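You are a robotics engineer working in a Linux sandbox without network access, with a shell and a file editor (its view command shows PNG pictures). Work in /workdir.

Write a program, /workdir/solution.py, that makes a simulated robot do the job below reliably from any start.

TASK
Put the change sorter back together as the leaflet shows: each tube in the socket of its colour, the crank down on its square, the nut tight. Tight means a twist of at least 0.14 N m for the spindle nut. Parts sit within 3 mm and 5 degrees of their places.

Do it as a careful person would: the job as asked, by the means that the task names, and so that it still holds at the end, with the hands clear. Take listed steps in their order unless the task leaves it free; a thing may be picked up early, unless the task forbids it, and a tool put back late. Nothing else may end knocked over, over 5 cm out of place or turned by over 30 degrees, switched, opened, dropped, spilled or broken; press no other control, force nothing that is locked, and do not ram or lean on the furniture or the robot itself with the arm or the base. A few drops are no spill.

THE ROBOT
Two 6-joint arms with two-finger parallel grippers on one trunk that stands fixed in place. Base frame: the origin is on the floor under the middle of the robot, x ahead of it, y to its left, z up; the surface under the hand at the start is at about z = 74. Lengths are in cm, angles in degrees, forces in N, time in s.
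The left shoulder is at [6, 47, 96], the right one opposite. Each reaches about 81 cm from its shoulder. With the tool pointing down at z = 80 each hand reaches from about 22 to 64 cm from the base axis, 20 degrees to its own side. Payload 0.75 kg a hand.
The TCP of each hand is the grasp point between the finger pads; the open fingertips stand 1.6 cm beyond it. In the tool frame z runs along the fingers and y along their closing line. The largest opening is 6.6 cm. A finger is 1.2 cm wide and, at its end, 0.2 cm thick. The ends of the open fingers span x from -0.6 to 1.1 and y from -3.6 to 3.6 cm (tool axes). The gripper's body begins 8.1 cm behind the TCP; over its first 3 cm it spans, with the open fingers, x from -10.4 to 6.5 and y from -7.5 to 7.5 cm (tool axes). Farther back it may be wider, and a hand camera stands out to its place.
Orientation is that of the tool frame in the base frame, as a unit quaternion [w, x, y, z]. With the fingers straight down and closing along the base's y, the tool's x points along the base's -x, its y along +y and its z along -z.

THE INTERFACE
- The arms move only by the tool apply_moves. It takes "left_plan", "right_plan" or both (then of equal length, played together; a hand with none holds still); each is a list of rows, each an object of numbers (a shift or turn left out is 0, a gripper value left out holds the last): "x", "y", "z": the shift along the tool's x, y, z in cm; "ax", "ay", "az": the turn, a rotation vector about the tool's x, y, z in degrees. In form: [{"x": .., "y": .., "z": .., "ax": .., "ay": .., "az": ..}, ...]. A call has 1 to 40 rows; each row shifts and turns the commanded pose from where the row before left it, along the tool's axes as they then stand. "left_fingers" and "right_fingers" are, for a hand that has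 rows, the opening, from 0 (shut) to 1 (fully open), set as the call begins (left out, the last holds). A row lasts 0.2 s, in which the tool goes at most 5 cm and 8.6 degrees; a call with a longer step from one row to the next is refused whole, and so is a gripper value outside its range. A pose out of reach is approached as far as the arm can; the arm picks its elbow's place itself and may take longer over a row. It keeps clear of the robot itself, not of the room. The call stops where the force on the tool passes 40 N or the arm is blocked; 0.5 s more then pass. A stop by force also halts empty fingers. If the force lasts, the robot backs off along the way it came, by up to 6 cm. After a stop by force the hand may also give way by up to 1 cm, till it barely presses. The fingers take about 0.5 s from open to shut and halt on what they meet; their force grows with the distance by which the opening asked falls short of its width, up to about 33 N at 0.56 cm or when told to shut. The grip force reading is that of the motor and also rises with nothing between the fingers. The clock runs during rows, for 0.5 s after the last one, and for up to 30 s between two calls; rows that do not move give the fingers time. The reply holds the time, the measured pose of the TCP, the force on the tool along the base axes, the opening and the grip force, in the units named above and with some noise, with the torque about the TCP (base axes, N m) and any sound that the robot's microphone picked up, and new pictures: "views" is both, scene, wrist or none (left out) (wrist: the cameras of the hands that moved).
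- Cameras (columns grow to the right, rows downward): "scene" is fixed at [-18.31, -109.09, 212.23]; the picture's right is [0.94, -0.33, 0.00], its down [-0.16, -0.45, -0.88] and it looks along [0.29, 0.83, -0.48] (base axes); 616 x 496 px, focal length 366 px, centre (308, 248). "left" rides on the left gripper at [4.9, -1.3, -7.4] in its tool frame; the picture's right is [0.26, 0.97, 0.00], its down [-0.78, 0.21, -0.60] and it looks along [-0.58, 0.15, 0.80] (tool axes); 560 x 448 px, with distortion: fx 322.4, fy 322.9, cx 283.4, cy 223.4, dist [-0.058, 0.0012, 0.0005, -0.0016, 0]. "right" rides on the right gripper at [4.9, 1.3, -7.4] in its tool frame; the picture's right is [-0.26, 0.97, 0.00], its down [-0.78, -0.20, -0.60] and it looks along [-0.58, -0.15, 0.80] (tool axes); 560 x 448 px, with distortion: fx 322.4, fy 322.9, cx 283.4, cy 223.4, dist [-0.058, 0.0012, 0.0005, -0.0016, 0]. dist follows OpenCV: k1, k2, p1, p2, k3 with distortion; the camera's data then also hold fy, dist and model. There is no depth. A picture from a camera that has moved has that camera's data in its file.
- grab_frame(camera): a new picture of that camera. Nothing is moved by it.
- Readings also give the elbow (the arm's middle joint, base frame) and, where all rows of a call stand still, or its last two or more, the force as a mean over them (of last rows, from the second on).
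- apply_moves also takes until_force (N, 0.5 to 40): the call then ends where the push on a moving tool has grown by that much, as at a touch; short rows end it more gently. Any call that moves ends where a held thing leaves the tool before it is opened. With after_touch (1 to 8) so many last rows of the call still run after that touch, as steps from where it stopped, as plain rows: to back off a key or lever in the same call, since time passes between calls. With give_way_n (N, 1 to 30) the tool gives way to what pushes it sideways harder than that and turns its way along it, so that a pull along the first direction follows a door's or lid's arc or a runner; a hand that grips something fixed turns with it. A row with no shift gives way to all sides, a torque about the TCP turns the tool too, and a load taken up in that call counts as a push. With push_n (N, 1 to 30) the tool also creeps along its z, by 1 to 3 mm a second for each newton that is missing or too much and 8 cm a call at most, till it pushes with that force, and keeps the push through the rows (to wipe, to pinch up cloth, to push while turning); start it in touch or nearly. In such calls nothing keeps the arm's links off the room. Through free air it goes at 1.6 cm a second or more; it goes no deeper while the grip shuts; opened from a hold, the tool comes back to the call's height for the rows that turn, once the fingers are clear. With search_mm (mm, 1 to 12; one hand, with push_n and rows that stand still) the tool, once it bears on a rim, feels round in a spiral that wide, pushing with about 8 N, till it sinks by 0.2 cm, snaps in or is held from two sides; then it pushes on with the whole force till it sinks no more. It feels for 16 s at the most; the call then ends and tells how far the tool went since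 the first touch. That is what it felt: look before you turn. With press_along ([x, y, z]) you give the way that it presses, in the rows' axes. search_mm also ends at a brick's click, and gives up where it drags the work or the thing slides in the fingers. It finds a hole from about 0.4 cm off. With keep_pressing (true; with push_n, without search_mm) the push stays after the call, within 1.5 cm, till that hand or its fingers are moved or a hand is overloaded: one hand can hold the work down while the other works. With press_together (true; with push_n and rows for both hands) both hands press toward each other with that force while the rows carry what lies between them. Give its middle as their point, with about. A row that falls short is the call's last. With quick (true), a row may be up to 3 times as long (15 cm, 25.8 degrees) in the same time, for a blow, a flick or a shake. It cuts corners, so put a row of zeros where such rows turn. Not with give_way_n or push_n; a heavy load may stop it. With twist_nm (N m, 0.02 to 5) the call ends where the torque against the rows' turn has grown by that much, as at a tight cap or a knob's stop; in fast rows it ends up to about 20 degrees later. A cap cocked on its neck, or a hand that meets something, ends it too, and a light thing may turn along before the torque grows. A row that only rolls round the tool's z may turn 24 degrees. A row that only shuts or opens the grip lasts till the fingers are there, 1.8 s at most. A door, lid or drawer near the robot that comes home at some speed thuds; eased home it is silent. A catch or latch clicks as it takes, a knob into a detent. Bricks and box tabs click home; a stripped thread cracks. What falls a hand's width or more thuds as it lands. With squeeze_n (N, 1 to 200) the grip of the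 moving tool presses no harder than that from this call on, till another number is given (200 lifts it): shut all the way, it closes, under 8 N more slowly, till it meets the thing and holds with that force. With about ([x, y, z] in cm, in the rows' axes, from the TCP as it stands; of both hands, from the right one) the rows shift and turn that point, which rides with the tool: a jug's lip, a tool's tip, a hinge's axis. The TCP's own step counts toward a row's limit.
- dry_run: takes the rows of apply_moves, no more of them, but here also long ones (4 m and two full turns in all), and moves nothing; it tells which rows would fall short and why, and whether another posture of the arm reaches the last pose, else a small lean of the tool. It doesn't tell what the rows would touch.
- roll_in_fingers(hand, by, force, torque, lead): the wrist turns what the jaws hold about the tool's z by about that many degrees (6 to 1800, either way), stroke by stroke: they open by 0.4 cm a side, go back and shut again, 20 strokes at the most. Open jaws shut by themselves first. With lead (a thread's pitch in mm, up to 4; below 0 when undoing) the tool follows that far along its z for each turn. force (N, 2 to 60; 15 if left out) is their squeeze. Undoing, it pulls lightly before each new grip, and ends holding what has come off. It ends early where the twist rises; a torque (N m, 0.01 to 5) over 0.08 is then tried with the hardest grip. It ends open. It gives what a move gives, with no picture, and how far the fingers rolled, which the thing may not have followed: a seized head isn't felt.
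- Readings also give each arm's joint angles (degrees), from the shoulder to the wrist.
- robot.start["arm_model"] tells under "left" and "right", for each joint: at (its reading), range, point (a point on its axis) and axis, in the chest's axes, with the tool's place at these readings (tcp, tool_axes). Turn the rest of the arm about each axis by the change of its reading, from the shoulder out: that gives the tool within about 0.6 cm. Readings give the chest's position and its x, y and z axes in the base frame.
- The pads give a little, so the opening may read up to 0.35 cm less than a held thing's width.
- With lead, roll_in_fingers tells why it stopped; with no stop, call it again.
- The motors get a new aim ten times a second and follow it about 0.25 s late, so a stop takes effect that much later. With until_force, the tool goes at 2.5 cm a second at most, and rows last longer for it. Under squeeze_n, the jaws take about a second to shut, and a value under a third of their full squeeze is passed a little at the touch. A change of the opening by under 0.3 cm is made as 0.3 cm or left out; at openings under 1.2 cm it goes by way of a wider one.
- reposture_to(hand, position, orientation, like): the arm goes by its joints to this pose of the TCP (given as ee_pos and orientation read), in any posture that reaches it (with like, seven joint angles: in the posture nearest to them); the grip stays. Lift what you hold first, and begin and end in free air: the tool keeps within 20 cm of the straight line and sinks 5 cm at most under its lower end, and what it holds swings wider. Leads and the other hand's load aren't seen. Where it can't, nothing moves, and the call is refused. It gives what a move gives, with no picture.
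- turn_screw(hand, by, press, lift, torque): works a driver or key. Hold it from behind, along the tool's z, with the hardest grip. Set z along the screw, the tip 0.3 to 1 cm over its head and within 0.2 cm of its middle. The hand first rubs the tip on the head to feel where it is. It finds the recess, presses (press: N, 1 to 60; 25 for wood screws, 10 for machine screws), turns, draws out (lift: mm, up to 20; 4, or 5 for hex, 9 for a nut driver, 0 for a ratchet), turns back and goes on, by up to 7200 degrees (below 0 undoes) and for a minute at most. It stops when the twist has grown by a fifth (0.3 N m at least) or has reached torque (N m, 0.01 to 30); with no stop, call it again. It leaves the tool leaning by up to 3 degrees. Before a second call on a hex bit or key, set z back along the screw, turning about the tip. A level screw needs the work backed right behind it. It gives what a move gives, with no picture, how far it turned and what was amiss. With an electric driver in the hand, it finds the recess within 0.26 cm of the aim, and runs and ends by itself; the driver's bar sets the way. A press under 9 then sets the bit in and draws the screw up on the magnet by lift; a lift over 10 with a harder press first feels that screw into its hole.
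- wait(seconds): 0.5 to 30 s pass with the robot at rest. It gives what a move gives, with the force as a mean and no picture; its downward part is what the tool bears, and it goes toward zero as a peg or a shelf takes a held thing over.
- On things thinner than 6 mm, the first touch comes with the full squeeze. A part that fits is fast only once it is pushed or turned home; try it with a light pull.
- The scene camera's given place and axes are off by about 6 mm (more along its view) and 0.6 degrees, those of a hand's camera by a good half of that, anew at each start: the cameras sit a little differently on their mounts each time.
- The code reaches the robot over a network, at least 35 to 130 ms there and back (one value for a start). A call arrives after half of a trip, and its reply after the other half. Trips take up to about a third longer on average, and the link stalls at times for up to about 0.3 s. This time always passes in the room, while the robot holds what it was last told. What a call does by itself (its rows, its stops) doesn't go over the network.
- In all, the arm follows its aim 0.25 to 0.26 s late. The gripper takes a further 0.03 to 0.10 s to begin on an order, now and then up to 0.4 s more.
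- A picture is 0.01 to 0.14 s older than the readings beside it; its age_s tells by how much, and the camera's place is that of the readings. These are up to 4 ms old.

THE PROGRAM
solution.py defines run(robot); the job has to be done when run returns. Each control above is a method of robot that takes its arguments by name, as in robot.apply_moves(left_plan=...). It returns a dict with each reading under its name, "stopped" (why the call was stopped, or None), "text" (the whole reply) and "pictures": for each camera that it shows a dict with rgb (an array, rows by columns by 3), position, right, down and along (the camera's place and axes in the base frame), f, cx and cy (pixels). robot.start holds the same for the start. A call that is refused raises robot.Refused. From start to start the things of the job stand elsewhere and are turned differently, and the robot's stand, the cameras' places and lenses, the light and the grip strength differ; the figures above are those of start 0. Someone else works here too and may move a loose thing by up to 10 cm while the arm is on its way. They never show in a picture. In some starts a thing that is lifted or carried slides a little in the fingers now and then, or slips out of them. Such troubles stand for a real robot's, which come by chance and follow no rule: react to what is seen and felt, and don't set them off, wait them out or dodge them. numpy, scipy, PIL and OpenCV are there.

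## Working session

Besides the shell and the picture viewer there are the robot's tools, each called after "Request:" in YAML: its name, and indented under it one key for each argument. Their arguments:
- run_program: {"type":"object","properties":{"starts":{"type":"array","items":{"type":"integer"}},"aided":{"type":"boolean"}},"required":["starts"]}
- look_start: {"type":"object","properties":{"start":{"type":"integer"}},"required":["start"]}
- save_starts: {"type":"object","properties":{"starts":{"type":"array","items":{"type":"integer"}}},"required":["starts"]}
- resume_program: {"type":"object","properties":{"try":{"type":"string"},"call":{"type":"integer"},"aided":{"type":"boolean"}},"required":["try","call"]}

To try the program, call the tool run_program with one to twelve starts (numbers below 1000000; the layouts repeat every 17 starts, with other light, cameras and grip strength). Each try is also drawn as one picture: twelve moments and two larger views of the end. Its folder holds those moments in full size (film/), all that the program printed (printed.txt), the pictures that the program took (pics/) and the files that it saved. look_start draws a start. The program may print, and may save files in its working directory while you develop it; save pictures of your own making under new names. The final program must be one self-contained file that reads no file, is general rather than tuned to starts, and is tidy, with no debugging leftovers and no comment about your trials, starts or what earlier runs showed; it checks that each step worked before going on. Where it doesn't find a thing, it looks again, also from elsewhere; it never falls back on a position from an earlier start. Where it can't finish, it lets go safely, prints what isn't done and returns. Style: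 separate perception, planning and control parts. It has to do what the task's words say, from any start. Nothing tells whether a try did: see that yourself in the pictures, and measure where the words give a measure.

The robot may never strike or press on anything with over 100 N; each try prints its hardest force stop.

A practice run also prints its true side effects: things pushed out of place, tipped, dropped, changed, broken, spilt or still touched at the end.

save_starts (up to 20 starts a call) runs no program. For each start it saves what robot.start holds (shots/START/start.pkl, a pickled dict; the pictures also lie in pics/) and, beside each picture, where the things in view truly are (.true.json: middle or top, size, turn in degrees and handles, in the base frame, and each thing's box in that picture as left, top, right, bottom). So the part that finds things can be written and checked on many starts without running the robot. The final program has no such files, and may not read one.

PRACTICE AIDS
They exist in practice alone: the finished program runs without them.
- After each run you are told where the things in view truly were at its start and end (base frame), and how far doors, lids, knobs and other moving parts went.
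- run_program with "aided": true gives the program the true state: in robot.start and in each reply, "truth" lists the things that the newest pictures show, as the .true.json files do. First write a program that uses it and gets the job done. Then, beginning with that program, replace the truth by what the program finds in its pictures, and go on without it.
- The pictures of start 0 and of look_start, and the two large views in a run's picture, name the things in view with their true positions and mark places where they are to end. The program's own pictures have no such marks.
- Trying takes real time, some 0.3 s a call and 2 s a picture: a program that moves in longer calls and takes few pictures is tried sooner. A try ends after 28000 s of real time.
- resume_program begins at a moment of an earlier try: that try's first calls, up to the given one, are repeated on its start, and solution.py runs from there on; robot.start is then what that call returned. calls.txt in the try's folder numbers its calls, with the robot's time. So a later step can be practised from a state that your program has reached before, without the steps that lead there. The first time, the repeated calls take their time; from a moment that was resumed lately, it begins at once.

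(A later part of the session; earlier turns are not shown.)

```bash
cd /workdir; cat src/b_parts.py src/h_delivery.py
```

```text
# =============================================================================
# Models of the parts
# =============================================================================
# Each part's frame has its origin on the underside and z up. On the base, x runs
# along the row of sockets and -y is the front.

ANY, GLASS, TEAL, GREEN, RED, BLUE, ORANGE, YELLOW, CREAM, BLACK, BRASS, WOOD, STEEL = range(13)

FEET, PLATE_TOP, POST_TOP, TOWER_TOP, LUG_TOP = 0.22, 1.97, 9.74, 11.75, 12.44
SOCKET_Y, SOCKET_TOP, SLOT_Y = -5.31, 3.0, -7.905
SPINDLE, SPINDLE_TOP = (0, 1.73), 19.0
PIN_X, PIN_TOP, FOOT_CIRCLE = 8.41, 11.0, 11.0
TUBE_HEIGHT, TUBE_RINGS = 7.48, (2.4, 4.4, 6.4)
STAND_FLOOR, STRIP_LEVEL = 0.4, 7.0
BOWL_FLOOR, HUB_TOP, SQUARE_TOP = 0.43, 4.57, 5.37
KNOB_X, CRANK_PLAY = 5.64, 9.0
# Colour, place of the socket along the row, and radius of each tube.
TUBES = {'quarter tube': (ORANGE, 5.60, 1.455), 'dime tube': (GREEN, -5.60, 1.135),
         'nickel tube': (BLUE, 1.71, 1.30), 'penny tube': (RED, -2.00, 1.19)}
ROUND = 15          # the step of the turns that are tried for a round part
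FALLEN = 55         # the lean beyond which a part does not settle on its foot

# pose: the tool in the part's frame; width: of the part between the pads;
# opening: of the fingers on the way in; cost: how much it is to be avoided;
# hinge: a frame on the part's opposite edge, with x along it and z towards the hand.
Grasp = namedtuple('Grasp', 'pose width opening cost hinge', defaults=[np.eye(4)])
# Pairs of points, facing along the normals, at the first of which a channel of the picture reads higher.
Marks = namedtuple('Marks', 'channel higher lower normals')
TINT, SATURATION, BRIGHTNESS = range(3)
# For a part that has fallen over. grasps: more of them; sides: the turns about x at which it can lie;
# tilts: those from which it settles on its foot.
Righting = namedtuple('Righting', 'grasps sides tilts', defaults=[(), (), (0, 20, -20, 35, -35, 50, -50)])
# symmetry: the turn about z that leaves the part the same; key: a colour to seek it by, and
# where on the part, give or take, its middle lies; patch: how much of it shows, in square cm;
# swivel: how far it may turn about z as the fingers shut on it; marks: what tells its ends apart.
Part = namedtuple('Part', 'shape symmetry key patch grasps swivel marks righting',
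                  defaults=[(), 0, (), Righting()])


def pinches(point, heading, width, opening, depth, cost=0.0, steepest=50):
    """Grasps that close across the heading and lean along it, with the point on the pads."""
    grasps = []
    for way, lean in product((0, 180), range(-steepest, steepest + 1, 5)):
        if abs(lean) > 20 or lean % 10 == 0:
            pose = (shift(*point) @ turn('z', heading + way) @ turn('y', -lean) @ DOWN
                    @ shift(-0.2 * depth, 0, -depth))
            grasps.append(Grasp(pose, width, opening, cost + (lean / 30) ** 2 + 0.3 * (lean < 0)))
    return grasps


def fan(frame, leans, width, opening, depth):
    """Grasps that close along the y of a frame, at its origin, and lean from its z."""
    return [Grasp(frame @ turn('y', lean) @ turn('z', way) @ DOWN @ shift(-0.2 * depth, 0, -depth), width, opening, 2)
            for lean, way in product(leans, (0, 180))]


def base_part():
    pieces = [Box((-9.5, 9.5), (-9.0, 9.0), (FEET, PLATE_TOP), TEAL, 0.49),
              Box((-3.38, 3.38), (-2.6, 8.42), (1.37, TOWER_TOP), TEAL, 0.4),
              Ring(SPINDLE, 0, 0.39, (TOWER_TOP - 0.3, 18.87), STEEL, 0.25)]
    for colour, x, radius in TUBES.values():
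        pieces.append(Ring((x, SOCKET_Y), radius + 0.07, radius + 0.36, (PLATE_TOP, SOCKET_TOP), colour, 0))
    for side in (-1, 1):
        post = (1.67, POST_TOP)
        pieces += [Box((side * 0.91, side * 1.5), (7.24, 8.32), (TOWER_TOP - 0.3, LUG_TOP), TEAL, 0.08),
                   Box((side * 7.73, side * 8.27), (-7.66, -4.21), post, TEAL),
                   Box((side * 7.73, side * 8.27), (-8.79, -8.15), post, TEAL),
                   Box((side * 8.27, side * 9.11), (-8.79, -4.21), post, TEAL),
                   Ring((side * PIN_X, SOCKET_Y + 0.02), 0, 0.305, (POST_TOP - 0.2, 10.87), STEEL, 0.2)]
    return Part(Shape(0.45, *pieces), 360, (TEAL, (0, 0.5, 4.5), 3.5), 380)


def tube_part(colour, radius):
    shape = Shape(0.25, Ring((0, 0), 0, radius, (0, TUBE_HEIGHT), colour, 0.04),
                  Hole((0, 0), radius - 0.2, TUBE_HEIGHT))
    grasps = pinches((0, 0, TUBE_HEIGHT - 0.7), 0, 2 * radius, 2 * radius + 2.2, 0.8, steepest=70)
    farthest = pinches((0, 0, TUBE_HEIGHT - 0.4), 0, 2 * radius, 2 * radius + 2.2, 1.15, 4, 65)
    grasps += [grasp for grasp in farthest if lean_of(grasp.pose @ DOWN) > 50]
    radial, up = turn('z', np.arange(0, 360, 20))[:, :3, 0], np.array([0, 0, 1])
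    marks = [Marks(SATURATION, radius * radial + (TUBE_HEIGHT - level) * up, radius * radial + level * up, radial)
             for level in TUBE_RINGS]
    marks.append(Marks(BRIGHTNESS, (radius - 0.1) * radial + TUBE_HEIGHT * up, 0.3 * radial + TUBE_HEIGHT * up, up))
    spares = [grasp for level in (1.0, 3.0, 5.0, 6.5) for grasp in
              fan(shift(z=level) @ turn('z', 90), range(30, 181, 15), 2 * radius, 2 * radius + 1.8, 0.8)]
    return Part(shape, ROUND, (colour, (0, 0, TUBE_HEIGHT / 2), 0.8), 14, grasps, 0, marks,
                Righting(spares, (90, -90), (0,)))


def stand_part():
    blocks = [Box((x * 4.71, x * 6.27), (y * 0.275, y * 1.03), (0.25, 2.15), WOOD)
              for x, y in product((-1, 1), repeat=2)]
    plate = Box((-7.5, 7.5), (-2.97, 2.97), (0, 0.35), WOOD)
    return Part(Shape(0.3, plate, *blocks), 180, (WOOD, (0, 0, 0.5), 1.5), 70)


def shield_part():
    shape = Shape(0.25, Box((-8.2, 8.2), (-0.19, 0.19), (6.42, 7.61), BLACK),
                  Box((-8.2, 8.2), (-0.19, 0.19), (0, 6.42), GLASS, 0))
    grasps = [grasp for x in (0, -2, 2, -4, 4, -5.5, 5.5)
              for grasp in pinches((x, 0, STRIP_LEVEL), 0, 0.4, 3.2, 0.5, (x / 4) ** 2, 70)]
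    rim = np.array([(x, 0, 0) for x in range(-7, 8)] + [(x, 0, z) for x in (-8.2, 8.2) for z in range(1, 6)])
    outward = np.where(rim[:, 2:] > 0, np.sign(rim) * [0.7, 0, 0], [0, 0, -0.7])
    marks = [Marks(TINT, rim - outward, rim + outward, np.array([0, side, 0])) for side in (-1, 1)]
    spares = [grasp for x in (0, -2.5, 2.5, -5, 5, -7, 7)
              for grasp in pinches((x, 0, STRIP_LEVEL), 0, 0.4, 2.4, 0.9, 2 + (x / 4) ** 2, 50)]
    for (angle, half), x in product(((180, 3.8), (90, 8.2), (-90, 8.2)), (-3, 0, 3)):
        hinge = shift(z=3.8) @ turn('y', angle) @ shift(z=-half)
        spares += [grasp._replace(pose=hinge @ grasp.pose, hinge=hinge)
                   for grasp in pinches((x, 0, 2 * half - 0.9), 0, 0.4, 2.4, 0.9, 6, 45)]
    return Part(shape, 180, (BLACK, (0, 0, STRIP_LEVEL), 1.5), 14, grasps, 0, marks, Righting(spares))


def rail_part():
    holes = [Hole((x, 0.83), radius - 0.205, 0.47) for _, x, radius in TUBES.values()]
    holes += [Hole((side * PIN_X, 0.83), 0.37, 0.47) for side in (-1, 1)]
    shape = Shape(0.3, Box((-9.1, 9.1), (-2.57, 2.57), (0, 0.47), STEEL),
                  Box((-9.1, 9.1), (-2.57, -2.21), (0.45, 1.6), YELLOW),
                  Box((-9.1, 9.1), (2.29, 2.57), (0.37, 1.29), STEEL), *holes)
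    grasps = [grasp for x in (0, -2.5, 2.5, -5, 5)
              for grasp in pinches((x, -2.39, 1.2), 0, 0.36, 2.2, 1.1, (x / 4) ** 2)]
    spares = []
    for side, height in ((-1, 1.6), (1, 1.29)):
        wall = shift(0, 2.4 * side, height / 2) @ turn('x', -90 * side)
        spares += fan(wall, range(-45, 46, 15), height, height + 2, 0.6)
    return Part(shape, 360, (YELLOW, (0, -2.39, 1.2), 1.5), 14, grasps, righting=Righting(spares, (90, -90)))


def bowl_part():
    spout = [Box((-1.53, 1.53), (-7.44, -7.16), (0, 1.34), RED),
             Box((-1.43, 1.43), (-7.34, -5.0), (0, 0.3), RED, 0)]
    spout += [Box((side * 1.26, side * 1.53), (-7.44, -5.0), (0, 1.34), RED) for side in (-1, 1)]
    shape = Shape(0.3, Ring((0, 0), 4.915, 5.25, (0, 3.8), CREAM, 0.04),
                  Ring((0, 0), 0.476, 5.0, (0, BOWL_FLOOR), CREAM, 0),
                  Box((-0.79, 0.79), (5.0, 6.6), (0, 0.45), CREAM), *spout)
    grasps = [grasp for angle in range(0, 360, 15)
              for grasp in pinches(turn('z', angle)[:3, :3] @ [5.08, 0, 2.8], angle + 90, 0.34, 2.6, 0.6)]
    lip = np.array([(x, -7.3, 1.34) for x in (-1.4, -0.5, 0.5, 1.4)])
    marks = [Marks(SATURATION, lip, lip * [0, 0.5, 0.3], np.array([0, 0, 1]))]
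    spares = fan(shift(0, -6.7, 0.7) @ turn('z', -90), range(90, 181, 10), 3.06, 5.0, 0.6)
    return Part(shape, 360, (CREAM, (0, 0, 2.2), 1.2), 95, grasps, 3, marks, Righting(spares, (180,)))


def disc_part():
    shape = Shape(0.22, Ring((0, 0), 0, 4.6, (0, 0.41), BLACK),
                  Ring((0, 0), 0, 1.52, (0.2, HUB_TOP), BLACK),
                  Box((-0.9, 0.9), (-0.9, 0.9), (HUB_TOP - 0.2, SQUARE_TOP), STEEL),
                  Hole((0, 0), 0.47, SQUARE_TOP))
    grasps = [grasp for heading in range(0, 90, ROUND)
              for grasp in pinches((0, 0, 3.6), heading, 3.05, 5.2, 0.6, steepest=60)]
    spares = [grasp for heading in range(0, 90, ROUND) for grasp in
              fan(turn('z', heading) @ shift(0, 4.0, 0.2) @ turn('x', -90), range(-40, 41, 20), 0.41, 2.6, 0.5)]
    return Part(shape, 90, (BLACK, (0, 0, 0.8), 1.2), 60, grasps, 3, righting=Righting(spares))


def crank_part():
    frame = [box for side in (-1, 1)
             for box in (Box((side * 0.99, side * 1.6), (-1.6, 1.6), (0, 0.78), STEEL),
                         Box((-0.99, 0.99), (side * 0.99, side * 1.6), (0, 0.78), STEEL))]
    shape = Shape(0.2, Box((1.6, 6.42), (-0.59, 0.59), (0, 0.75), STEEL),
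                  Ring((KNOB_X, 0), 0, 0.69, (0.75, 3.12), RED, 0.08),
                  Ring((-3.1, 0), 0, 1.57, (0, 0.79), STEEL), *frame)
    spares = fan(shift(KNOB_X, 0, 2.1) @ turn('z', 90), range(-130, 131, 10), 1.38, 3.2, 1.0)
    for side in (-1, 1):
        spares += fan(shift(0, 1.1 * side, 0.39) @ turn('x', -90 * side), range(-50, 51, 10), 0.78, 2.8, 0.9)
    return Part(shape, 360, (RED, (KNOB_X, 0, 2.0), 0.4), 3, pinches((0, 0, 0.5), 0, 3.2, 5.0, 1.25),
                righting=Righting(spares, (111, -111)))


def nut_part():
    shape = Shape(0.14, Ring((0, 0), 0.45, 1.4, (0.1, 1.3), BRASS))
    grasps = pinches((0, 0, 1.0), 0, 2.8, 4.6, 1.1, steepest=70)
    spares = fan(shift(z=0.7) @ turn('z', 90), range(50, 181, 10), 2.8, 4.6, 1.1)
    return Part(shape, ROUND, (BRASS, (0, 0, 0.9), 0.4), 7, grasps, righting=Righting(spares, (90, -90, 180)))


# Those that a picture shows most surely come first.
PARTS = {'base': base_part(), 'bowl': bowl_part(), 'disc': disc_part(), 'rail': rail_part(),
         **{name: tube_part(colour, radius) for name, (colour, _, radius) in TUBES.items()},
         'stand': stand_part(), 'shield': shield_part(), 'nut': nut_part(), 'crank': crank_part()}
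POST_GRASPS = {(x, SOCKET_Y, 0): pinches((x, -6.3, POST_TOP - 1.1), 90, 1.38, 3.4, 0.6)
               + [grasp for heading in (30, 60, 120, 150)
                  for grasp in pinches((x, SOCKET_Y, POST_TOP + 0.8), heading, 0.61, 2.6, 1.2, 5)]
               for x in (-PIN_X, PIN_X)}
KNOB_GRASPS = [grasp for heading in range(0, 180, ROUND)
               for grasp in pinches((KNOB_X, 0, 2.4), heading, 1.38, 3.4, 1.1, steepest=60)]

# Where a part may catch on its way down. height: above its place; corners: where on its underside;
# tilt: how far its near side is dipped to find the way in; swing: how far it is turned to and fro.
Ledge = namedtuple('Ledge', 'height corners tilt swing', defaults=[[(0, 0)], 0, 0])
# host: what takes the part; pose: its place in the host's frame; turns: the turn about z between
# equal places; slide: the last stretch, which it may go by itself; thread: how far down it is screwed from there;
# stance: how the part is tilted in that place; awkwardness: what each of the equal places costs later on.
Seat = namedtuple('Seat', 'host pose turns ledges slide thread stance awkwardness', defaults=[(), 0, 0, np.eye(4), 0])
DISC_LEVEL = TOWER_TOP + BOWL_FLOOR
THREAD_TOP, THREAD_LENGTH, THREAD_PITCH = 18.57, 0.76, 0.125
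SQUARE, SHIELD_ENDS = list(product((-1, 1), repeat=2)), [(-8.2, 0), (8.2, 0)]
STAND_SEAT = Seat('stand', shift(z=STAND_FLOOR), 180, [Ledge(1.75, SHIELD_ENDS, 5)])
# In the leaflet's order.
SEATS = {
    **{name: Seat('base', shift(x, SOCKET_Y, PLATE_TOP), ROUND, [Ledge(SOCKET_TOP - PLATE_TOP, SQUARE, 6)])
       for name, (_, x, _) in TUBES.items()},
    'shield': Seat('base', shift(0, SLOT_Y, PLATE_TOP), 180, [Ledge(POST_TOP - PLATE_TOP, SHIELD_ENDS, 5)], 1.0),
    'rail': Seat('base', shift(0, SOCKET_Y - 0.81, POST_TOP), 360,
                 [Ledge(PIN_TOP - POST_TOP, [(-PIN_X, 0.83), (PIN_X, 0.83)])]),
    'bowl': Seat('base', shift(*SPINDLE, TOWER_TOP), 360,
                 [Ledge(SPINDLE_TOP - TOWER_TOP), Ledge(THREAD_TOP - TOWER_TOP),
                  Ledge(LUG_TOP - TOWER_TOP, [(0, 6)], swing=2)]),
    'disc': Seat('base', shift(*SPINDLE, DISC_LEVEL), ROUND, [Ledge(SPINDLE_TOP - DISC_LEVEL)]),
    'crank': Seat('disc', shift(z=HUB_TOP), 90, [Ledge(SQUARE_TOP - HUB_TOP, SQUARE, -5)]),
    'nut': Seat('base', shift(*SPINDLE, THREAD_TOP), 5, [Ledge(SPINDLE_TOP - THREAD_TOP)], thread=THREAD_LENGTH),
}


# =============================================================================
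# Control: setting a part into its seat
# =============================================================================

def grasp_on(world, name):
    """The grasp by which a part is now held."""
    hand = world.holders[name]
    return Grasp(world.pose(hand, name), world.openings[hand], FULL_OPENING, 0)


class Station:
    """A hand at work on a part over its seat, with the other camera watching. Heights count from the seat."""

    def __init__(self, bench, name, seat, grasps):
        """Chooses the best of each hand's grasps, and of the seat's equal places."""
        self.bench, self.world, self.name, self.seat = bench, bench.world, name, seat
        choices = []
        for hand, options in grasps.items():
            costs, spans = seat_costs(self.world.linkages[hand], options, self.world.pose(seat.host), seat,
                                      bench.obstacles(without=[name]), leeway=0.3)
            choices += [(costs[i, j], hand, options[i], spans[i, j], j) for i, j in enumerate(costs.argmin(1))]
        self.cost, self.hand, self.grasp, self.span, index = min(choices, key=lambda choice: choice[0] + choice[2].cost)
        self.place = equivalents(seat.pose, seat.turns)[index]
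        self.arm, self.linkage = bench.arms[self.hand], self.world.linkages[self.hand]
        self.cameras = (self.hand,) if seat.host == 'table' else HANDS
        note('station', name, seat.host, self.hand, self.cost, self.span)

    def frame(self):
        return self.world.pose(self.seat.host) @ self.place

    def grip(self):
        """The pose of the tool in the part's frame."""
        return self.grasp.pose

    def tool_at(self, height, aside=np.eye(4)):
        """The pose of the tool that holds the part at this height, and so far from over its place."""
        return self.frame() @ shift(z=height) @ aside @ self.seat.stance @ self.grip()

    def offset(self):
        """The part's pose, seen from its place."""
        return inverse(self.frame()) @ self.world.pose(self.name) @ inverse(self.seat.stance)

    def height(self):
        return self.offset()[2, 3]

    def ahead(self):
        """Postures that the arm is going to take."""
        low = self.tool_at(self.seat.slide, turn('z', -np.arange(0, self.span + 1, 15)))
        return self.linkage.solve(np.array([self.tool_at(rise_over(self.seat)), *low, *(low @ shift(z=-APPROACH))]))

    def watch(self):
        """Brings the other camera to where it sees the seat and the part, most of all its outer ends."""
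        if self.seat.host == 'table':
            return
        own, base = PARTS[self.name].shape.samples, self.bench.points_on('base', 90)
        radii = np.linalg.norm(own[:, :2], axis=1)
        own = own[self.bench.random.choice(len(own), 50, p=radii ** 8 / (radii ** 8).sum())]
        own = transform(self.frame() @ shift(z=self.seat.ledges[-1].height + 0.5), own)
        nearness = 1 / (3 + np.linalg.norm(base - self.frame()[:3, 3], axis=1)) ** 2
        weights = np.r_[np.full(len(own), 1 / len(own)), nearness / nearness.sum()]
        self.bench.view(OTHER_HAND[self.hand], np.vstack([own, base]), weights, SIDE_VIEW,
                        self.world.pose(self.hand + ' camera')[:3, 3], ahead=self.ahead())

    def look(self, slide):
        """Looks at the part and the base, which a slide of that length may have nudged."""
        self.world.loosen('base', on_table(slide / 3, slide))
        self.bench.look(*self.cameras)
        if self.bench.vision.misses['base'] >= 2:
            raise Trouble('the base is not where it was')


class Delivery(Station):
    """Takes a held part to a seat and sets it in."""

    # The way onto a ledge: the share of the lead, the height over it, the share of the tilt, the press in N.
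    LANDING = [(1, 0.2, 1, 0), (1, 0, 1, 0), (0.3, -0.05, 1, 0.4), (-0.3, -0.1, 1, 0.7),
               (-1.2, -0.15, 1, 0.9), (-0.6, -0.2, 0.5, 0.9), (0, -0.3, 0, 0.8)]
    LEAD = 0.17
    TRIES = 8

    def __init__(self, bench, name, seat):
        super().__init__(bench, name, seat, {bench.world.holders[name]: [grasp_on(bench.world, name)]})

    def grip(self):
        return self.world.pose(self.hand, self.name)

    def is_past(self, ledge):
        corners = transform(self.offset(), np.pad(ledge.corners, [(0, 0), (0, 1)]))
        return corners[:, 2].max() < ledge.height - 0.25

    def look(self, slide):
        """Looks at the part, which may have slid that far in the fingers."""
        self.world.loosen(self.name, self.world.play(self.name, slide, slide / 4))
        super().look(slide)

    def pressing(self, tool, force):
        """Joint angles at which the tool presses the part down with this force."""
        joints = self.bench.reach(self.hand, tool)
        return joints + force * self.linkage.bend(joints, self.world.pose(self.name)[:3, 3])

    def approach(self):
        """Carries the part over its seat and brings the other camera to watch."""
        bench, hover = self.bench, rise_over(self.seat)
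        stops = self.linkage.solve(np.array([self.tool_at(hover + rise) for rise in np.arange(HOVER, 11)]))
        room = bench.obstacles(without=[self.name]).arm_clearance(self.linkage, stops, bench.carried(self.hand))
        bench.make_way(self.hand, self.ahead())
        best = (np.minimum(room, OPEN_ROOM + 0.3) - 9 * (joint_margin(stops) < 0)).argmax()
        if not bench.travel(self.hand, stops[best]):
            raise Trouble(f'no way to the seat of the {self.name}')
        self.watch()
        self.look(0.1)
        bench.glide(self.hand, self.tool_at(hover))
        self.look(0.03)

    def lower(self, height):
        """Lets the part down along its guides, a stretch at a time."""
        while self.height() > height + 2.4:
            before = self.height()
            self.bench.glide(self.hand, self.tool_at(max(before - 2.4, height + 1.0)), 0.5, learn=False)
            self.look(0.08)
            note('lower', self.name, pose_twist(self.offset()))
            if self.height() > before - 0.3:
                raise Trouble(f'the {self.name} jams')

    def land(self, ledge):
        """Feels the part past a ledge: its low edge goes in first and is drawn against its side."""
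        bench, turns = self.bench, self.seat.turns
        ways = turn('z', np.arange(turns / 2, 360, turns))[:, :3, 0]
        outward = ways[(ways @ inverse(self.frame())[:3] @ np.r_[SHOULDER[self.hand], 1]).argmin()] * (ledge.tilt != 0)
        for attempt in range(self.TRIES):
            stray = twist_pose(bench.random.normal(size=6) * min(attempt, 4) * [0.035, 0.035, 0, 0, 0, 0.006])

            def tool(lead, rise, tilt):
                swing = lead * ledge.swing * (-1) ** attempt
                turning = tilt * ledge.tilt * np.cross(outward, [0, 0, 1]) + [0, 0, swing]
                aside = twist_pose(np.r_[lead * self.LEAD * outward, np.radians(turning)])
                return self.tool_at(ledge.height + rise, stray @ aside)

            bench.settle(self.hand, tool(1, 0.5, 1), 0.15, self.world.pose(self.name, self.hand)[:3, 3], 2)
            note('aimed', self.name, pose_twist(self.offset()))
            self.arm.follow([self.pressing(tool(*row[:3]), row[3]) for row in self.LANDING], learn=False)
            self.look(0.08)
            note('landed', self.name, attempt, pose_twist(self.offset()), self.height() - ledge.height, self.is_past(ledge))
            if self.is_past(ledge):
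                return
            self.rise_to(ledge.height + 0.8)
            self.look(0.05)
        raise Trouble(f'the {self.name} does not go in')

    def insert(self):
        """Takes the part past each ledge and down to its seat."""
        for ledge in self.seat.ledges:
            if not self.is_past(ledge):
                self.lower(ledge.height)
                self.land(ledge)
        self.lower(self.seat.slide)
        home = self.tool_at(min(self.seat.slide, self.height()))
        self.arm.follow([*self.bench.line_to(self.hand, home, 0.5), self.pressing(home, 0.6)], learn=False)
        note('home', self.name, pose_twist(self.offset()))
        if self.seat.thread:
            self.start_thread()

    def start_thread(self):
        """Gives the nut a first stroke, pressing it down, and tries with a light pull whether it has caught."""
        self.arm.shut(8)
        turns = turn('z', -np.linspace(0, self.span, int(self.span / 4)))
        self.arm.follow([self.pressing(tool, 1.5) for tool in self.tool_at(0, turns)], learn=False)
        sunk = self.height() < -0.35
        self.bench.glide(self.hand, self.tool_at(0.8, turns[-1]), 0.4, learn=False)
        self.look(0.15)
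        note('pulled', pose_twist(self.offset()), sunk)
        if self.is_past(self.seat.ledges[0]):
            return self.bench.glide(self.hand, self.tool_at(self.height(), turns[-1]), learn=False)
        if sunk:        # the nut slides over the thread only when it is upside down
            self.rise_to(rise_over(self.seat))
            over = about(PARTS[self.name].shape.centre, turn('x', 180))
            self.world.put(self.name, self.hand, self.world.pose(self.name, self.hand) @ over, covariance(0.1, 2))
        raise Trouble('the thread has not caught')

    def release(self):
        """Lets go of the part and draws the hand back."""
        self.place = self.place @ turn('z', yaw_of(self.offset()))
        self.arm.set_fingers(release_opening(self.arm.opening) + 0.2)
        self.expect(max(self.height(), 0))
        self.bench.back_off(self.hand)

    def expect(self, drop=0.0):
        """Takes it that the part has gone into its place from this height."""
        if self.seat.host == 'table':
            tilt = lean_of(self.seat.stance)
            pose = self.place @ self.seat.stance if tilt > FALLEN else self.place
            self.world.put(self.name, 'table', pose, on_table(0.3 + min(tilt / 50, 1), 3 + min(tilt / 5, 10), pose))
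        else:
            self.world.put(self.name, self.seat.host, self.place,
                           covariance((0.05, 0.05, 0.12 + drop / 3), (0.8, 0.8, 2)))
        self.bench.vision.misses[self.name] = 0

    def rise_to(self, height):
        rise = max(height - self.height(), 0.5)
        self.bench.glide(self.hand, shift(z=rise) @ self.world.pose(self.hand), 0.6, learn=False)
```

```bash
cd /workdir; cat src/g_workbench.py src/f_control.py src/c_robot.py
```

```text
# =============================================================================
# Control: both arms, with their cameras, among the parts
# =============================================================================

class Workbench:
    """Looks, and moves either hand clear of everything that is known to be on the table."""

    LEAFLET = Shape(9, Box((70, 100), (-60, 18), (0, 27), GLASS))
    CALIBRATION_LOOKS, SURVEY_VIEWS = 8, 36

    def __init__(self, robot):
        self.robot = robot
        self.world = World(robot.start)
        self.vision = Vision(self.world, robot.start)
        self.arms = {hand: Arm(robot, hand, self.world.read) for hand in HANDS}
        self.random = np.random.default_rng(1)
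        self.looks, self.pictures = 0, []
        self.front = -np.inf    # the least x to which the table is known to reach
        self.wary = True        # whether to keep above wherever a missing part might stand

    def held(self, hand):
        return [name for name in self.world.parts() if self.world.holders[name] == hand]

    def missing(self):
        return [name for name in PARTS if not self.world.knows(name)]

    def obstacles(self, hand=None, without=(), ahead=()):
        """What may be in the way of a hand, with the postures ahead of the other; with no hand, the things alone."""
        world, table = self.world, self.world.pose('table')
        bodies = [(PARTS[name].shape, world.pose(name)) for name in world.parts()
                  if name not in without and world.holders[name] != hand]
        bodies += [(self.LEAFLET, table), (PLINTH, np.eye(4))]
        if self.missing() and self.wary:
            height = max(PARTS[name].shape.high[2] for name in self.missing()) + 0.5
            bodies.append((Shape(9, Box((17, 95), (-70, 70), (0, height), GLASS)), table))
            bodies += [(Shape(9, Box(*zip(PARTS[name].shape.low, PARTS[name].shape.high), GLASS)), pose)
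                       for name, pose in self.vision.last_poses.items() if name in self.missing()]
        balls = None
        if hand:
            other = OTHER_HAND[hand]
            postures = np.vstack([world.joints[other], *ahead])
            centres, radii = world.linkages[other].balls(postures, hand_balls(world.openings[other], coarse=True))
            balls = np.concatenate(centres), np.tile(radii, len(postures))
        return Obstacles(table[2, 3], bodies, balls, self.front)

    def carried(self, hand, opening=None):
        """Balls, in the tool's axes, that cover a hand and what it holds."""
        balls = [hand_balls(max(opening or 0, self.world.openings[hand]))]
        for name in self.held(hand):
            points = transform(self.world.pose(name, hand), PARTS[name].shape.samples)
            balls.append(np.c_[points, np.full(len(points), 0.2)])
        return np.vstack(balls)

    def look(self, *hands):
        """Takes and reads pictures; returns the names of the parts that were seen."""
        reply = self.robot.apply_moves(views='wrist', **{hand + '_plan': [{}] for hand in hands})
        for arm in self.arms.values():
            arm.note(reply)
        for name in self.held('left') + self.held('right'):
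            self.world.loosen(name, self.world.play(name, 0.04))
        self.pictures = [self.vision.develop(hand, reply['pictures'][hand]) for hand in hands]
        self.looks += 1
        if self.looks <= self.CALIBRATION_LOOKS:
            for picture in self.pictures:
                self.vision.calibrate(picture)
        return self.vision.update(self.pictures)

    def make_way(self, hand, postures):
        """Sends the other arm to rest if it is near any of these postures."""
        if self.crowded(hand, postures):
            self.rest(OTHER_HAND[hand])

    def crowded(self, hand, joints):
        other_arm = Obstacles(0, [], self.obstacles(hand).balls)
        return other_arm.arm_clearance(self.world.linkages[hand], joints, self.carried(hand)).min() < 1.0

    def travel(self, hand, goal, opening=None, yield_way=True):
        """Takes an arm round the obstacles to these joint angles; tells if there was a way."""
        arm, linkage = self.arms[hand], self.world.linkages[hand]
        route = None
        if not self.crowded(hand, goal):
            route = plan_route(linkage, arm.joints, goal, self.carried(hand, opening), self.obstacles(hand))
        if route is None:
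            return yield_way and self.rest(OTHER_HAND[hand]) and self.travel(hand, goal, opening, False)
        path = []
        for leg, (first, second) in enumerate(zip([arm.joints, *route], route)):
            if np.abs(second - first).max() > 0.01:
                line = linkage.line(first, second, 2.2 if leg in (0, len(route) - 1) else 4.2, 7.4)
                path += [(first + line[0]) / 2, *line[:-1], (np.vstack([first, line])[-2] + second) / 2, second]
        fingers = {} if opening is None or self.held(hand) else {hand + '_fingers': opening / FULL_OPENING}
        arm.follow(path or [goal], **fingers)
        return True

    def rest(self, hand):
        return self.travel(hand, resting_joints(self.world.linkages[hand]), yield_way=False)

    def line_to(self, hand, pose, step):
        """Joint angles that take a tool straight to a pose."""
        start = self.world.pose(hand)
        twist = pose_twist(inverse(start) @ pose)
        count = int(np.max(np.divide(gap(start, pose), [step, 3 * step]))) + 1
        return self.reach(hand, np.array([start @ twist_pose(twist * (i + 1) / count) for i in range(count)]))

    def reach(self, hand, tools, tolerance=0.4):
        """Joint angles that bring a tool this near to each of the poses."""
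        linkage = self.world.linkages[hand]
        path = np.clip(linkage.solve(tools, JOINT_LOW[2]), JOINT_LOW - 4, JOINT_HIGH + 1)
        if np.linalg.norm((linkage.tool(path) - tools)[..., :3, 3], axis=-1).max() > tolerance:
            raise Trouble(f'the {hand} hand cannot reach far enough')
        return path

    def back_off(self, hand):
        """Draws a hand back along its fingers, or as nearly so as it can."""
        tools = self.world.pose(hand) @ shift(z=-np.arange(1, APPROACH + 0.1))
        self.arms[hand].follow(self.reach(hand, tools, np.inf))

    def glide(self, hand, pose, step=1.5, **options):
        self.arms[hand].follow(self.line_to(hand, pose, step), **options)

    def settle(self, hand, pose, tolerance, point=(0, 0, 0), tries=3):
        """Glides to a pose, and corrects until a point of the tool is near enough its place."""
        for _ in range(tries):
            self.glide(hand, pose)
            if gap(pose @ shift(*point), self.world.pose(hand) @ shift(*point))[0] < tolerance:
                break

    def view(self, hand, points, weights, style, across=None, opening=FULL_OPENING, ahead=()):
        """Brings a hand's camera to where it sees the points; tells if it got there."""
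        here = self.arms[hand].joints
        views = plan_view(self.world.linkages[hand], here, self.vision.lenses[hand],
                          points, weights, style, self.obstacles(hand, ahead=ahead), self.random, across)
        return any(np.allclose(joints, here) or self.travel(hand, joints, opening, False) for joints in views)

    def points_on(self, name, count):
        points = transform(self.world.pose(name), PARTS[name].shape.samples)
        return points[::len(points) // count + 1]

    def inspect(self, hand, name, style=CLOSE_VIEW):
        """Looks closely at a part; tells if it was seen."""
        points = self.points_on(name, 80)
        return self.view(hand, points, np.ones(len(points)), style) and name in self.look(hand)

    def coverage(self, picture, spots):
        """How well, from 0 to 1, a picture would show a part that stood on each of the spots."""
        camera = self.world.pose(picture.hand + ' camera')
        local = transform(inverse(camera), np.array([spots, spots + [0, 0, 5]]))
        ranges = np.linalg.norm(local[0], axis=1)
        return (picture.lens.sees(local, picture.cover, 25).all(0) * np.minimum(45 / ranges, 1) ** 2
                * (camera[2, 3] - spots[:, 2] > 0.66 * ranges) * ~self.obstacles().hides(spots, camera[:3, 3]))

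    def lose_missed(self):
        """Gives up the places of parts that are no longer seen there; of a holder before what it holds."""
        world, vision = self.world, self.vision
        for name in world.parts():
            if (world.knows(name) and vision.misses[name] >= 2 and name not in vision.fitted
                    and world.holders[name] not in HANDS):
                vision.lose(name)

    def survey(self, least_views=0):
        """Looks over the table from changing places until every part on it is accounted for."""
        spots = TABLE_SPOTS + [0, 0, TABLE_LEVEL + 1.5]
        spots = spots[self.LEAFLET.distance(TABLE_SPOTS) > 0]
        coverage = np.zeros(len(spots))
        for count in range(self.SURVEY_VIEWS):
            self.lose_missed()
            if count >= least_views and not self.missing():
                return
            points, weights, style, across = spots, 0.3 ** coverage, SURVEY_VIEW, None
            for name, pose in self.vision.last_poses.items():
                if name in self.missing():
                    weights = np.where(np.linalg.norm(spots[:, :2] - pose[:2, 3], axis=1) < 14,
                                       13 * 0.3 ** coverage, weights)
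            for search in list(self.vision.searches.values())[:count % 9 < 6 and self.world.knows('base')]:
                points = transform(self.world.pose('table'), search.likely_places(200))
                weights, style = np.ones(len(points)), SEARCH_VIEW
                across = self.world.pose(self.pictures[0].hand + ' camera')[:3, 3]
            shares = {hand: weights * np.interp(points[:, 1] * SIDE[hand], [-16, 0], [1e-6, 1]) for hand in HANDS}
            if count % 3 == 0:
                hand = max(HANDS, key=lambda hand: shares[hand].sum() / (5 if self.held(hand) else 1))
                self.rest(OTHER_HAND[hand])
            self.view(hand, points, shares[hand], style, across, FULL_OPENING - 1.2 * (count % 2))
            self.look(hand)
            coverage += self.coverage(self.pictures[0], spots)
            if points is spots:
                coverage += 0.15 * shares[hand] / shares[hand].max()
        raise Defeat('not found: ' + ', '.join(self.missing()))


# =============================================================================
# Control
# =============================================================================

HARDEST = 200       # the squeeze that sets the fingers no limit


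class Trouble(Exception):
    """A step did not go as planned, and may be tried again."""


class Defeat(Exception):
    """The job cannot be finished."""


class Arm:
    """Drives one soft arm in joint angles, making up for its sag and its friction."""

    SAG = np.array([0, 1.3, 0.5, 0, 0, 0])
    FRICTION = np.array([0.25, 0.3, 0.3, 0.2, 0.25, 0.2])
    LOADED_FRICTION = np.array([0, 0.5, 0.25, 0, 0, 0])
    MOST_LAG = np.array([1.0, 0.4])
    COMMAND_LOW = np.array([-174, -103, 15, -174, -104, -174])
    COMMAND_HIGH = np.array([174, 69.8, 177, 174, 125, 174])

    def __init__(self, robot, hand, on_reply):
        self.robot, self.hand, self.on_reply = robot, hand, on_reply
        self.nominal = Linkage(hand)
        # By joint: what its sag and its friction differ from the model, and the covariance of the two.
        self.lags = np.zeros((6, 2))
        self.lag_spread = np.tile(np.diag([0.3, 0.15]) ** 2, (6, 1, 1))
        self.reply, self.opening = robot.start, robot.start[hand + '_gripper_width']
        self.command = self.joints = read_joints(hand, robot.start)

    def note(self, reply):
        self.reply, self.joints = reply, read_joints(self.hand, reply)
        self.opening = reply[self.hand + '_gripper_width']
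        self.on_reply(reply)

    def _command_for(self, joints, heading=0):
        loads = joint_loads(joints)
        sag = self.SAG * loads + self.lags[:, 0]
        friction = self.FRICTION + self.LOADED_FRICTION * np.abs(loads) + self.lags[:, 1]
        return np.clip(joints - sag + friction * heading, self.COMMAND_LOW, self.COMMAND_HIGH)

    def _learn(self, start, goal, heading):
        """Corrects each moved joint's sag and friction by where it came to rest."""
        travel, miss, stretch = np.abs(goal - start), self.joints - goal, self.nominal.stretch(goal)
        # A nearly straight arm stops short of stretching out, which tells nothing about its joints.
        miss -= np.interp(goal[2], [40, 55], [1, 0]) * (miss @ stretch) * stretch
        self.lag_spread += np.diag([0.2, 0.06]) ** 2 * min(travel[:5].max() / 40 + 0.004, 1)
        for joint in np.flatnonzero(np.abs(heading) == 1):
            row, spread = np.array([1, -heading[joint]]), self.lag_spread[joint]
            gain = spread @ row / (row @ spread @ row + 0.17 ** 2)
            lags = self.lags[joint] + gain * np.clip(miss[joint], -1, 1)
            self.lags[joint] = np.clip(lags, -self.MOST_LAG, self.MOST_LAG)
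            self.lag_spread[joint] -= np.outer(gain, row @ spread)

    def take_over(self):
        """Sets the commanded pose outright, to where it holds the arm as it stands."""
        self.command = self._command_for(self.joints)
        pose = self.nominal.tool(self.command)
        orientation = np.roll(Rotation.from_matrix(pose[:3, :3]).as_quat(), 1)
        try:
            self.note(self.robot.reposture_to(hand=self.hand, position=pose[:3, 3].tolist(),
                                              orientation=orientation.tolist()))
        except self.robot.Refused:
            self.command = self.joints

    def _rows_to(self, command):
        """Rows from the last commanded pose to this one."""
        rows = []
        for joints in self.nominal.line(self.command, command, 4.8, 8.3):
            twist = pose_twist(inverse(self.nominal.tool(self.command)) @ self.nominal.tool(joints))
            values = np.r_[twist[:3], np.degrees(twist[3:])].tolist()
            rows.append(dict(zip(('x', 'y', 'z', 'ax', 'ay', 'az'), values)))
            self.command = joints
        return rows

    def _send(self, rows, **options):
        for first in range(0, len(rows), 40):
            last = first + 40 >= len(rows)
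            chosen = {key: value for key, value in options.items() if last or key != 'views'}
            try:
                self.note(self.robot.apply_moves(**{self.hand + '_plan': rows[first:first + 40]}, **chosen))
                stop = self.reply['stopped'] or ('out of reach' in self.reply['text'] and 'a row fell short')
            except self.robot.Refused as refusal:
                stop = refusal
            if stop:
                self.take_over()
                raise Trouble(f'the {self.hand} arm was stopped ({stop})')

    def follow(self, path, dwell=1, learn=True, relax=True, **options):
        """Moves through these joint angles, one to a row, then eases off so that no joint creeps on."""
        start, rows, heading = self.joints, [], np.zeros(6)
        for previous, joints in zip([start, *path], path):
            heading = np.clip(heading + (joints - previous) / 0.12, -1, 1)
            rows += self._rows_to(self._command_for(joints, heading))
        rows += [{}] * dwell
        if relax:
            rows += self._rows_to(self._command_for(path[-1]))
        self._send(rows, **options)
        if learn:
            self._learn(start, path[-1], heading)

    def hold(self, rows=1, **options):
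        """Stands still for some rows."""
        self._send([{}] * rows, **options)

    def set_fingers(self, opening, **options):
        self.hold(3, **{self.hand + '_fingers': min(opening / FULL_OPENING, 1.0)}, **options)

    def shut(self, squeeze=HARDEST):
        self.set_fingers(0, squeeze_n=squeeze)

    def twist(self):
        """The torque about the vertical on the tool, with the joints' friction in it."""
        return self.reply[self.hand + '_wrist_torque'][2]

# =============================================================================
# Model of the robot
# =============================================================================

HANDS = ('left', 'right')
OTHER_HAND = {'left': 'right', 'right': 'left'}
SIDE = {'left': 1, 'right': -1}
SHOULDER = {'left': np.array([6, 47, 96.0]), 'right': np.array([6, -47, 96.0])}
ELBOW_OFFSET, LINK_LENGTH, HAND_LENGTH = 5.955, 30.0, 19.975
UPPER_ARM, KINK = np.hypot(ELBOW_OFFSET, LINK_LENGTH), np.arctan2(ELBOW_OFFSET, LINK_LENGTH)
JOINT_AXES = 'zyyzyz'
LINKS = [shift(), shift(ELBOW_OFFSET, 0, LINK_LENGTH), shift(z=LINK_LENGTH),
         shift(), shift(), shift(z=HAND_LENGTH)]
# The working range keeps away from the joint stops and the singular postures.
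JOINT_LOW = np.array([-110, -70, 25, -120, 8, -170.0])
JOINT_HIGH = np.array([110, 70, 150, 120, 123, 170.0])
# Torque, in N cm, that bends each joint by a degree.
JOINT_STIFFNESS = np.array([140, 140, 140, 35, 35, 35])
FULL_OPENING = 6.6
CAMERA_MOUNT = {'left': twist_pose([4.8351, -1.3047, -7.3153, -0.5433, -0.4182, 1.2638]),
                'right': twist_pose([4.8365, 1.3097, -7.4198, -0.4483, -0.5821, 1.7600])}

# Sections of a finger: z, then the spans in x and, from the pad outward, in y.
FINGER_SECTIONS = np.array([[1.62, -0.26, 0.74, 0.00, 0.15], [-3.5, -2.10, 1.80, 0.50, 2.47],
                            [-4.4, -2.50, 2.60, 0.55, 2.55], [-5.1, -2.70, 2.65, 0.55, 2.55],
                            [-7.3, -2.00, 1.90, 0.55, 2.55]])
# Balls that cover the gripper's body and the wrist: x, y, z, radius.
BODY_BALLS = np.array(
    [(x, y, -8.6, 1.8) for x in (-1.1, 1.5) for y in np.linspace(-6.4, 6.4, 7)]
    + [(x, y, z, 1.7) for x, z in ((5.4, -8.0), (4.0, -9.5)) for y in (-1.4, 1.4)]
    + [(x, y, -11.7, 2.7) for x in (-9.7, -7.2, -4.7) for y in (-1.0, 1.0)]
    + [(-0.7, 0, -12.0, 3.6), (0, 0, -16.0, 4.0), (0, 0, -20.0, 4.2)])
# The plate that both arms stand on.
PLINTH = Shape(9, Box((-30, 18.5), (-70, 70), (70, 82.5), BLACK))


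def joint_margin(joints):
    """Degrees left to the nearest end of the working range."""
    return np.minimum(joints - JOINT_LOW, JOINT_HIGH - joints).min(-1)


def spare_reach(joints):
    """How much farther from the shoulder the wrist can go."""
    def reach(elbow):
        return (UPPER_ARM + LINK_LENGTH) * np.cos((np.radians(elbow) - KINK) / 2)

    return reach(JOINT_LOW[2]) - reach(joints[..., 2])


def joint_loads(joints):
    """Lever of the arm's weight at each joint, as a share of its greatest."""
    q = np.radians(np.moveaxis(joints, -1, 0))
    upper, fore = np.sin(q[1] + 0.2), np.sin(q[1] + q[2])
    reach = np.cos(q[1] + q[2]) * np.cos(q[3]) * np.sin(q[4]) + fore * np.cos(q[4])
    roll = -fore * np.sin(q[3]) * np.sin(q[4])
    pitch = fore * np.cos(q[3]) * np.cos(q[4]) + np.cos(q[1] + q[2]) * np.sin(q[4])
    return np.stack([0 * fore, 0.55 * upper + 0.38 * fore + 0.07 * reach,
                     0.85 * fore + 0.15 * reach, roll, pitch, 0 * fore], -1)


def finger_corners(opening, levels):
    """Corners of both fingers' sections at these levels, as finger x level x corner x 3."""
    z, *spans = FINGER_SECTIONS[::-1].T
    x_low, x_high, y_low, y_high = (np.interp(levels, z, span) for span in spans)
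    corners = np.array([[x, y + opening / 2, levels]
                        for x in (x_low, (x_low + x_high) / 2, x_high) for y in (y_low, y_high)])
    corners = corners.transpose(2, 0, 1)
    return np.stack([corners, corners * [1, -1, 1]])


def hand_balls(opening, coarse=False):
    """Balls, in the tool's axes, that cover the whole hand."""
    if coarse:
        middles = finger_corners(opening, np.array([0.8, -2, -5])).mean(2).reshape(-1, 3)
        return np.vstack([np.c_[middles, [0.9, 1.8, 2.5] * 2], BODY_BALLS])
    tips = finger_corners(opening, np.r_[1.62:-3:-0.65, -3.5:-7.5:-0.9]).reshape(-1, 3)
    return np.vstack([np.c_[tips, np.interp(-tips[:, 2], [-1.6, 1, 5], [0, 0.05, 0.4])], BODY_BALLS])


def joint_twists(frames):
    """Twist of the tool, in base axes, for one degree of each joint."""
    axes = [frame[:3, 'xyz'.index(axis)] for frame, axis in zip(frames, JOINT_AXES)]
    points = [frame[:3, 3] for frame in frames]
    return np.radians(np.c_[np.cross(points, axes), axes].T)


class Linkage:
    """Relates an arm's joint readings to the poses of its links."""

    def __init__(self, hand):
        self.hand = hand
        # By joint: a fixed offset, a give in proportion to its load, and a passing flex.
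        self.errors = np.zeros((3, 6))

    def _error(self, joints):
        offsets, give, flex = self.errors
        return offsets + give * joint_loads(joints) + flex

    def chain(self, joints):
        """Frames of the six joints, and the tool's pose."""
        frames, pose = [], shift(*SHOULDER[self.hand])
        for axis, angle, link in zip(JOINT_AXES, np.moveaxis(joints + self._error(joints), -1, 0), LINKS):
            frames.append(pose @ turn(axis, angle))
            pose = frames[-1] @ link
        return frames, pose

    def tool(self, joints):
        return self.chain(joints)[1]

    def solve(self, pose, least_elbow=0):
        """Joint angles that come nearest to a pose, or to each of an array of poses."""
        wrist = pose[..., :3, 3] - HAND_LENGTH * pose[..., :3, 2] - SHOULDER[self.hand]
        cosine = ((wrist ** 2).sum(-1) - UPPER_ARM ** 2 - LINK_LENGTH ** 2) / (2 * UPPER_ARM * LINK_LENGTH)
        bend = np.maximum(np.arccos(np.clip(cosine, -1, 1)), np.radians(least_elbow) - KINK)
        waist = np.degrees(np.arctan2(wrist[..., 1], wrist[..., 0]))
        shoulder = np.degrees(np.arctan2(np.hypot(wrist[..., 0], wrist[..., 1]), wrist[..., 2]) - KINK
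                              - np.arctan2(LINK_LENGTH * np.sin(bend), UPPER_ARM + LINK_LENGTH * np.cos(bend)))
        elbow = np.degrees(bend + KINK)
        rest = turn('y', -shoulder - elbow) @ turn('z', -waist) @ pose
        angles = np.stack([waist, shoulder, elbow, np.degrees(np.arctan2(rest[..., 1, 2], rest[..., 0, 2])),
                           lean_of(rest), np.degrees(np.arctan2(rest[..., 2, 1], -rest[..., 2, 0]))], -1)
        return angles - self._error(angles - self.errors[0])

    def stretch(self, joints):
        """The way of the joints, as a unit vector, that takes the wrist straight away from the shoulder."""
        frames = self.chain(joints)[0]
        outward = unit(frames[3][:3, 3] - SHOULDER[self.hand])
        return unit(np.linalg.lstsq(joint_twists(frames), np.r_[outward, 0, 0, 0], rcond=None)[0])

    def balls(self, joints, carried):
        """Centres and radii of balls on the arm's links and of those that the tool carries."""
        frames, tool = self.chain(joints)
        shoulder, elbow, wrist = (frames[i][..., None, :3, 3] for i in (1, 2, 3))
        share = np.linspace(0, 1, 7)[:-1, None]
        centres = [transform(tool, carried[:, :3]), elbow + share * (wrist - elbow),
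                   shoulder + share[3:] * (elbow - shoulder)]
        return np.concatenate(centres, -2), np.r_[carried[:, 3], np.full(9, 4.0)]

    def bend(self, joints, point):
        """Degrees by which each joint has to be led ahead to press down with 1 N at a point."""
        twists = np.degrees(joint_twists(self.chain(joints)[0]))
        return -(twists[2] + np.cross(twists[3:].T, point)[:, 2]) / JOINT_STIFFNESS

    def line(self, start, goal, step, angle_step):
        """Joint angles in a straight line to the goal, so close that the tool moves a step at most."""
        tools = self.tool(np.linspace(start, goal, 9))
        moves = [gap(a, b) for a, b in zip(tools, tools[1:])]
        count = int(8 * (np.max(moves, 0) / [step, angle_step]).max()) + 1
        return np.linspace(start, goal, count + 1)[1:]


def read_joints(hand, reply):
    """Joint angles that best fit all of a reply's rounded readings."""
    waist, shoulder, _, elbow, roll, pitch, spin = reply[hand + '_joint angles']
    sign = -SIDE[hand]
    joints = np.array([sign * waist, shoulder, elbow, sign * roll, pitch, sign * spin])
    frames, tool = Linkage(hand).chain(joints)
    twists = joint_twists(frames)
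    rows, misses = [np.eye(6) / 0.04], [np.zeros(6)]
    for key, point, used, spread in (('_ee_pos', tool[:3, 3], 6, 0.01),
                                     ('_elbow', frames[2][:3, 3], 2, 0.04)):
        motion = twists[:3] + np.cross(twists[3:].T, point).T
        rows.append(motion * (np.arange(6) < used) / spread)
        misses.append((reply[hand + key] - point) / spread)
    return joints + np.linalg.lstsq(np.vstack(rows), np.concatenate(misses), rcond=None)[0]
```

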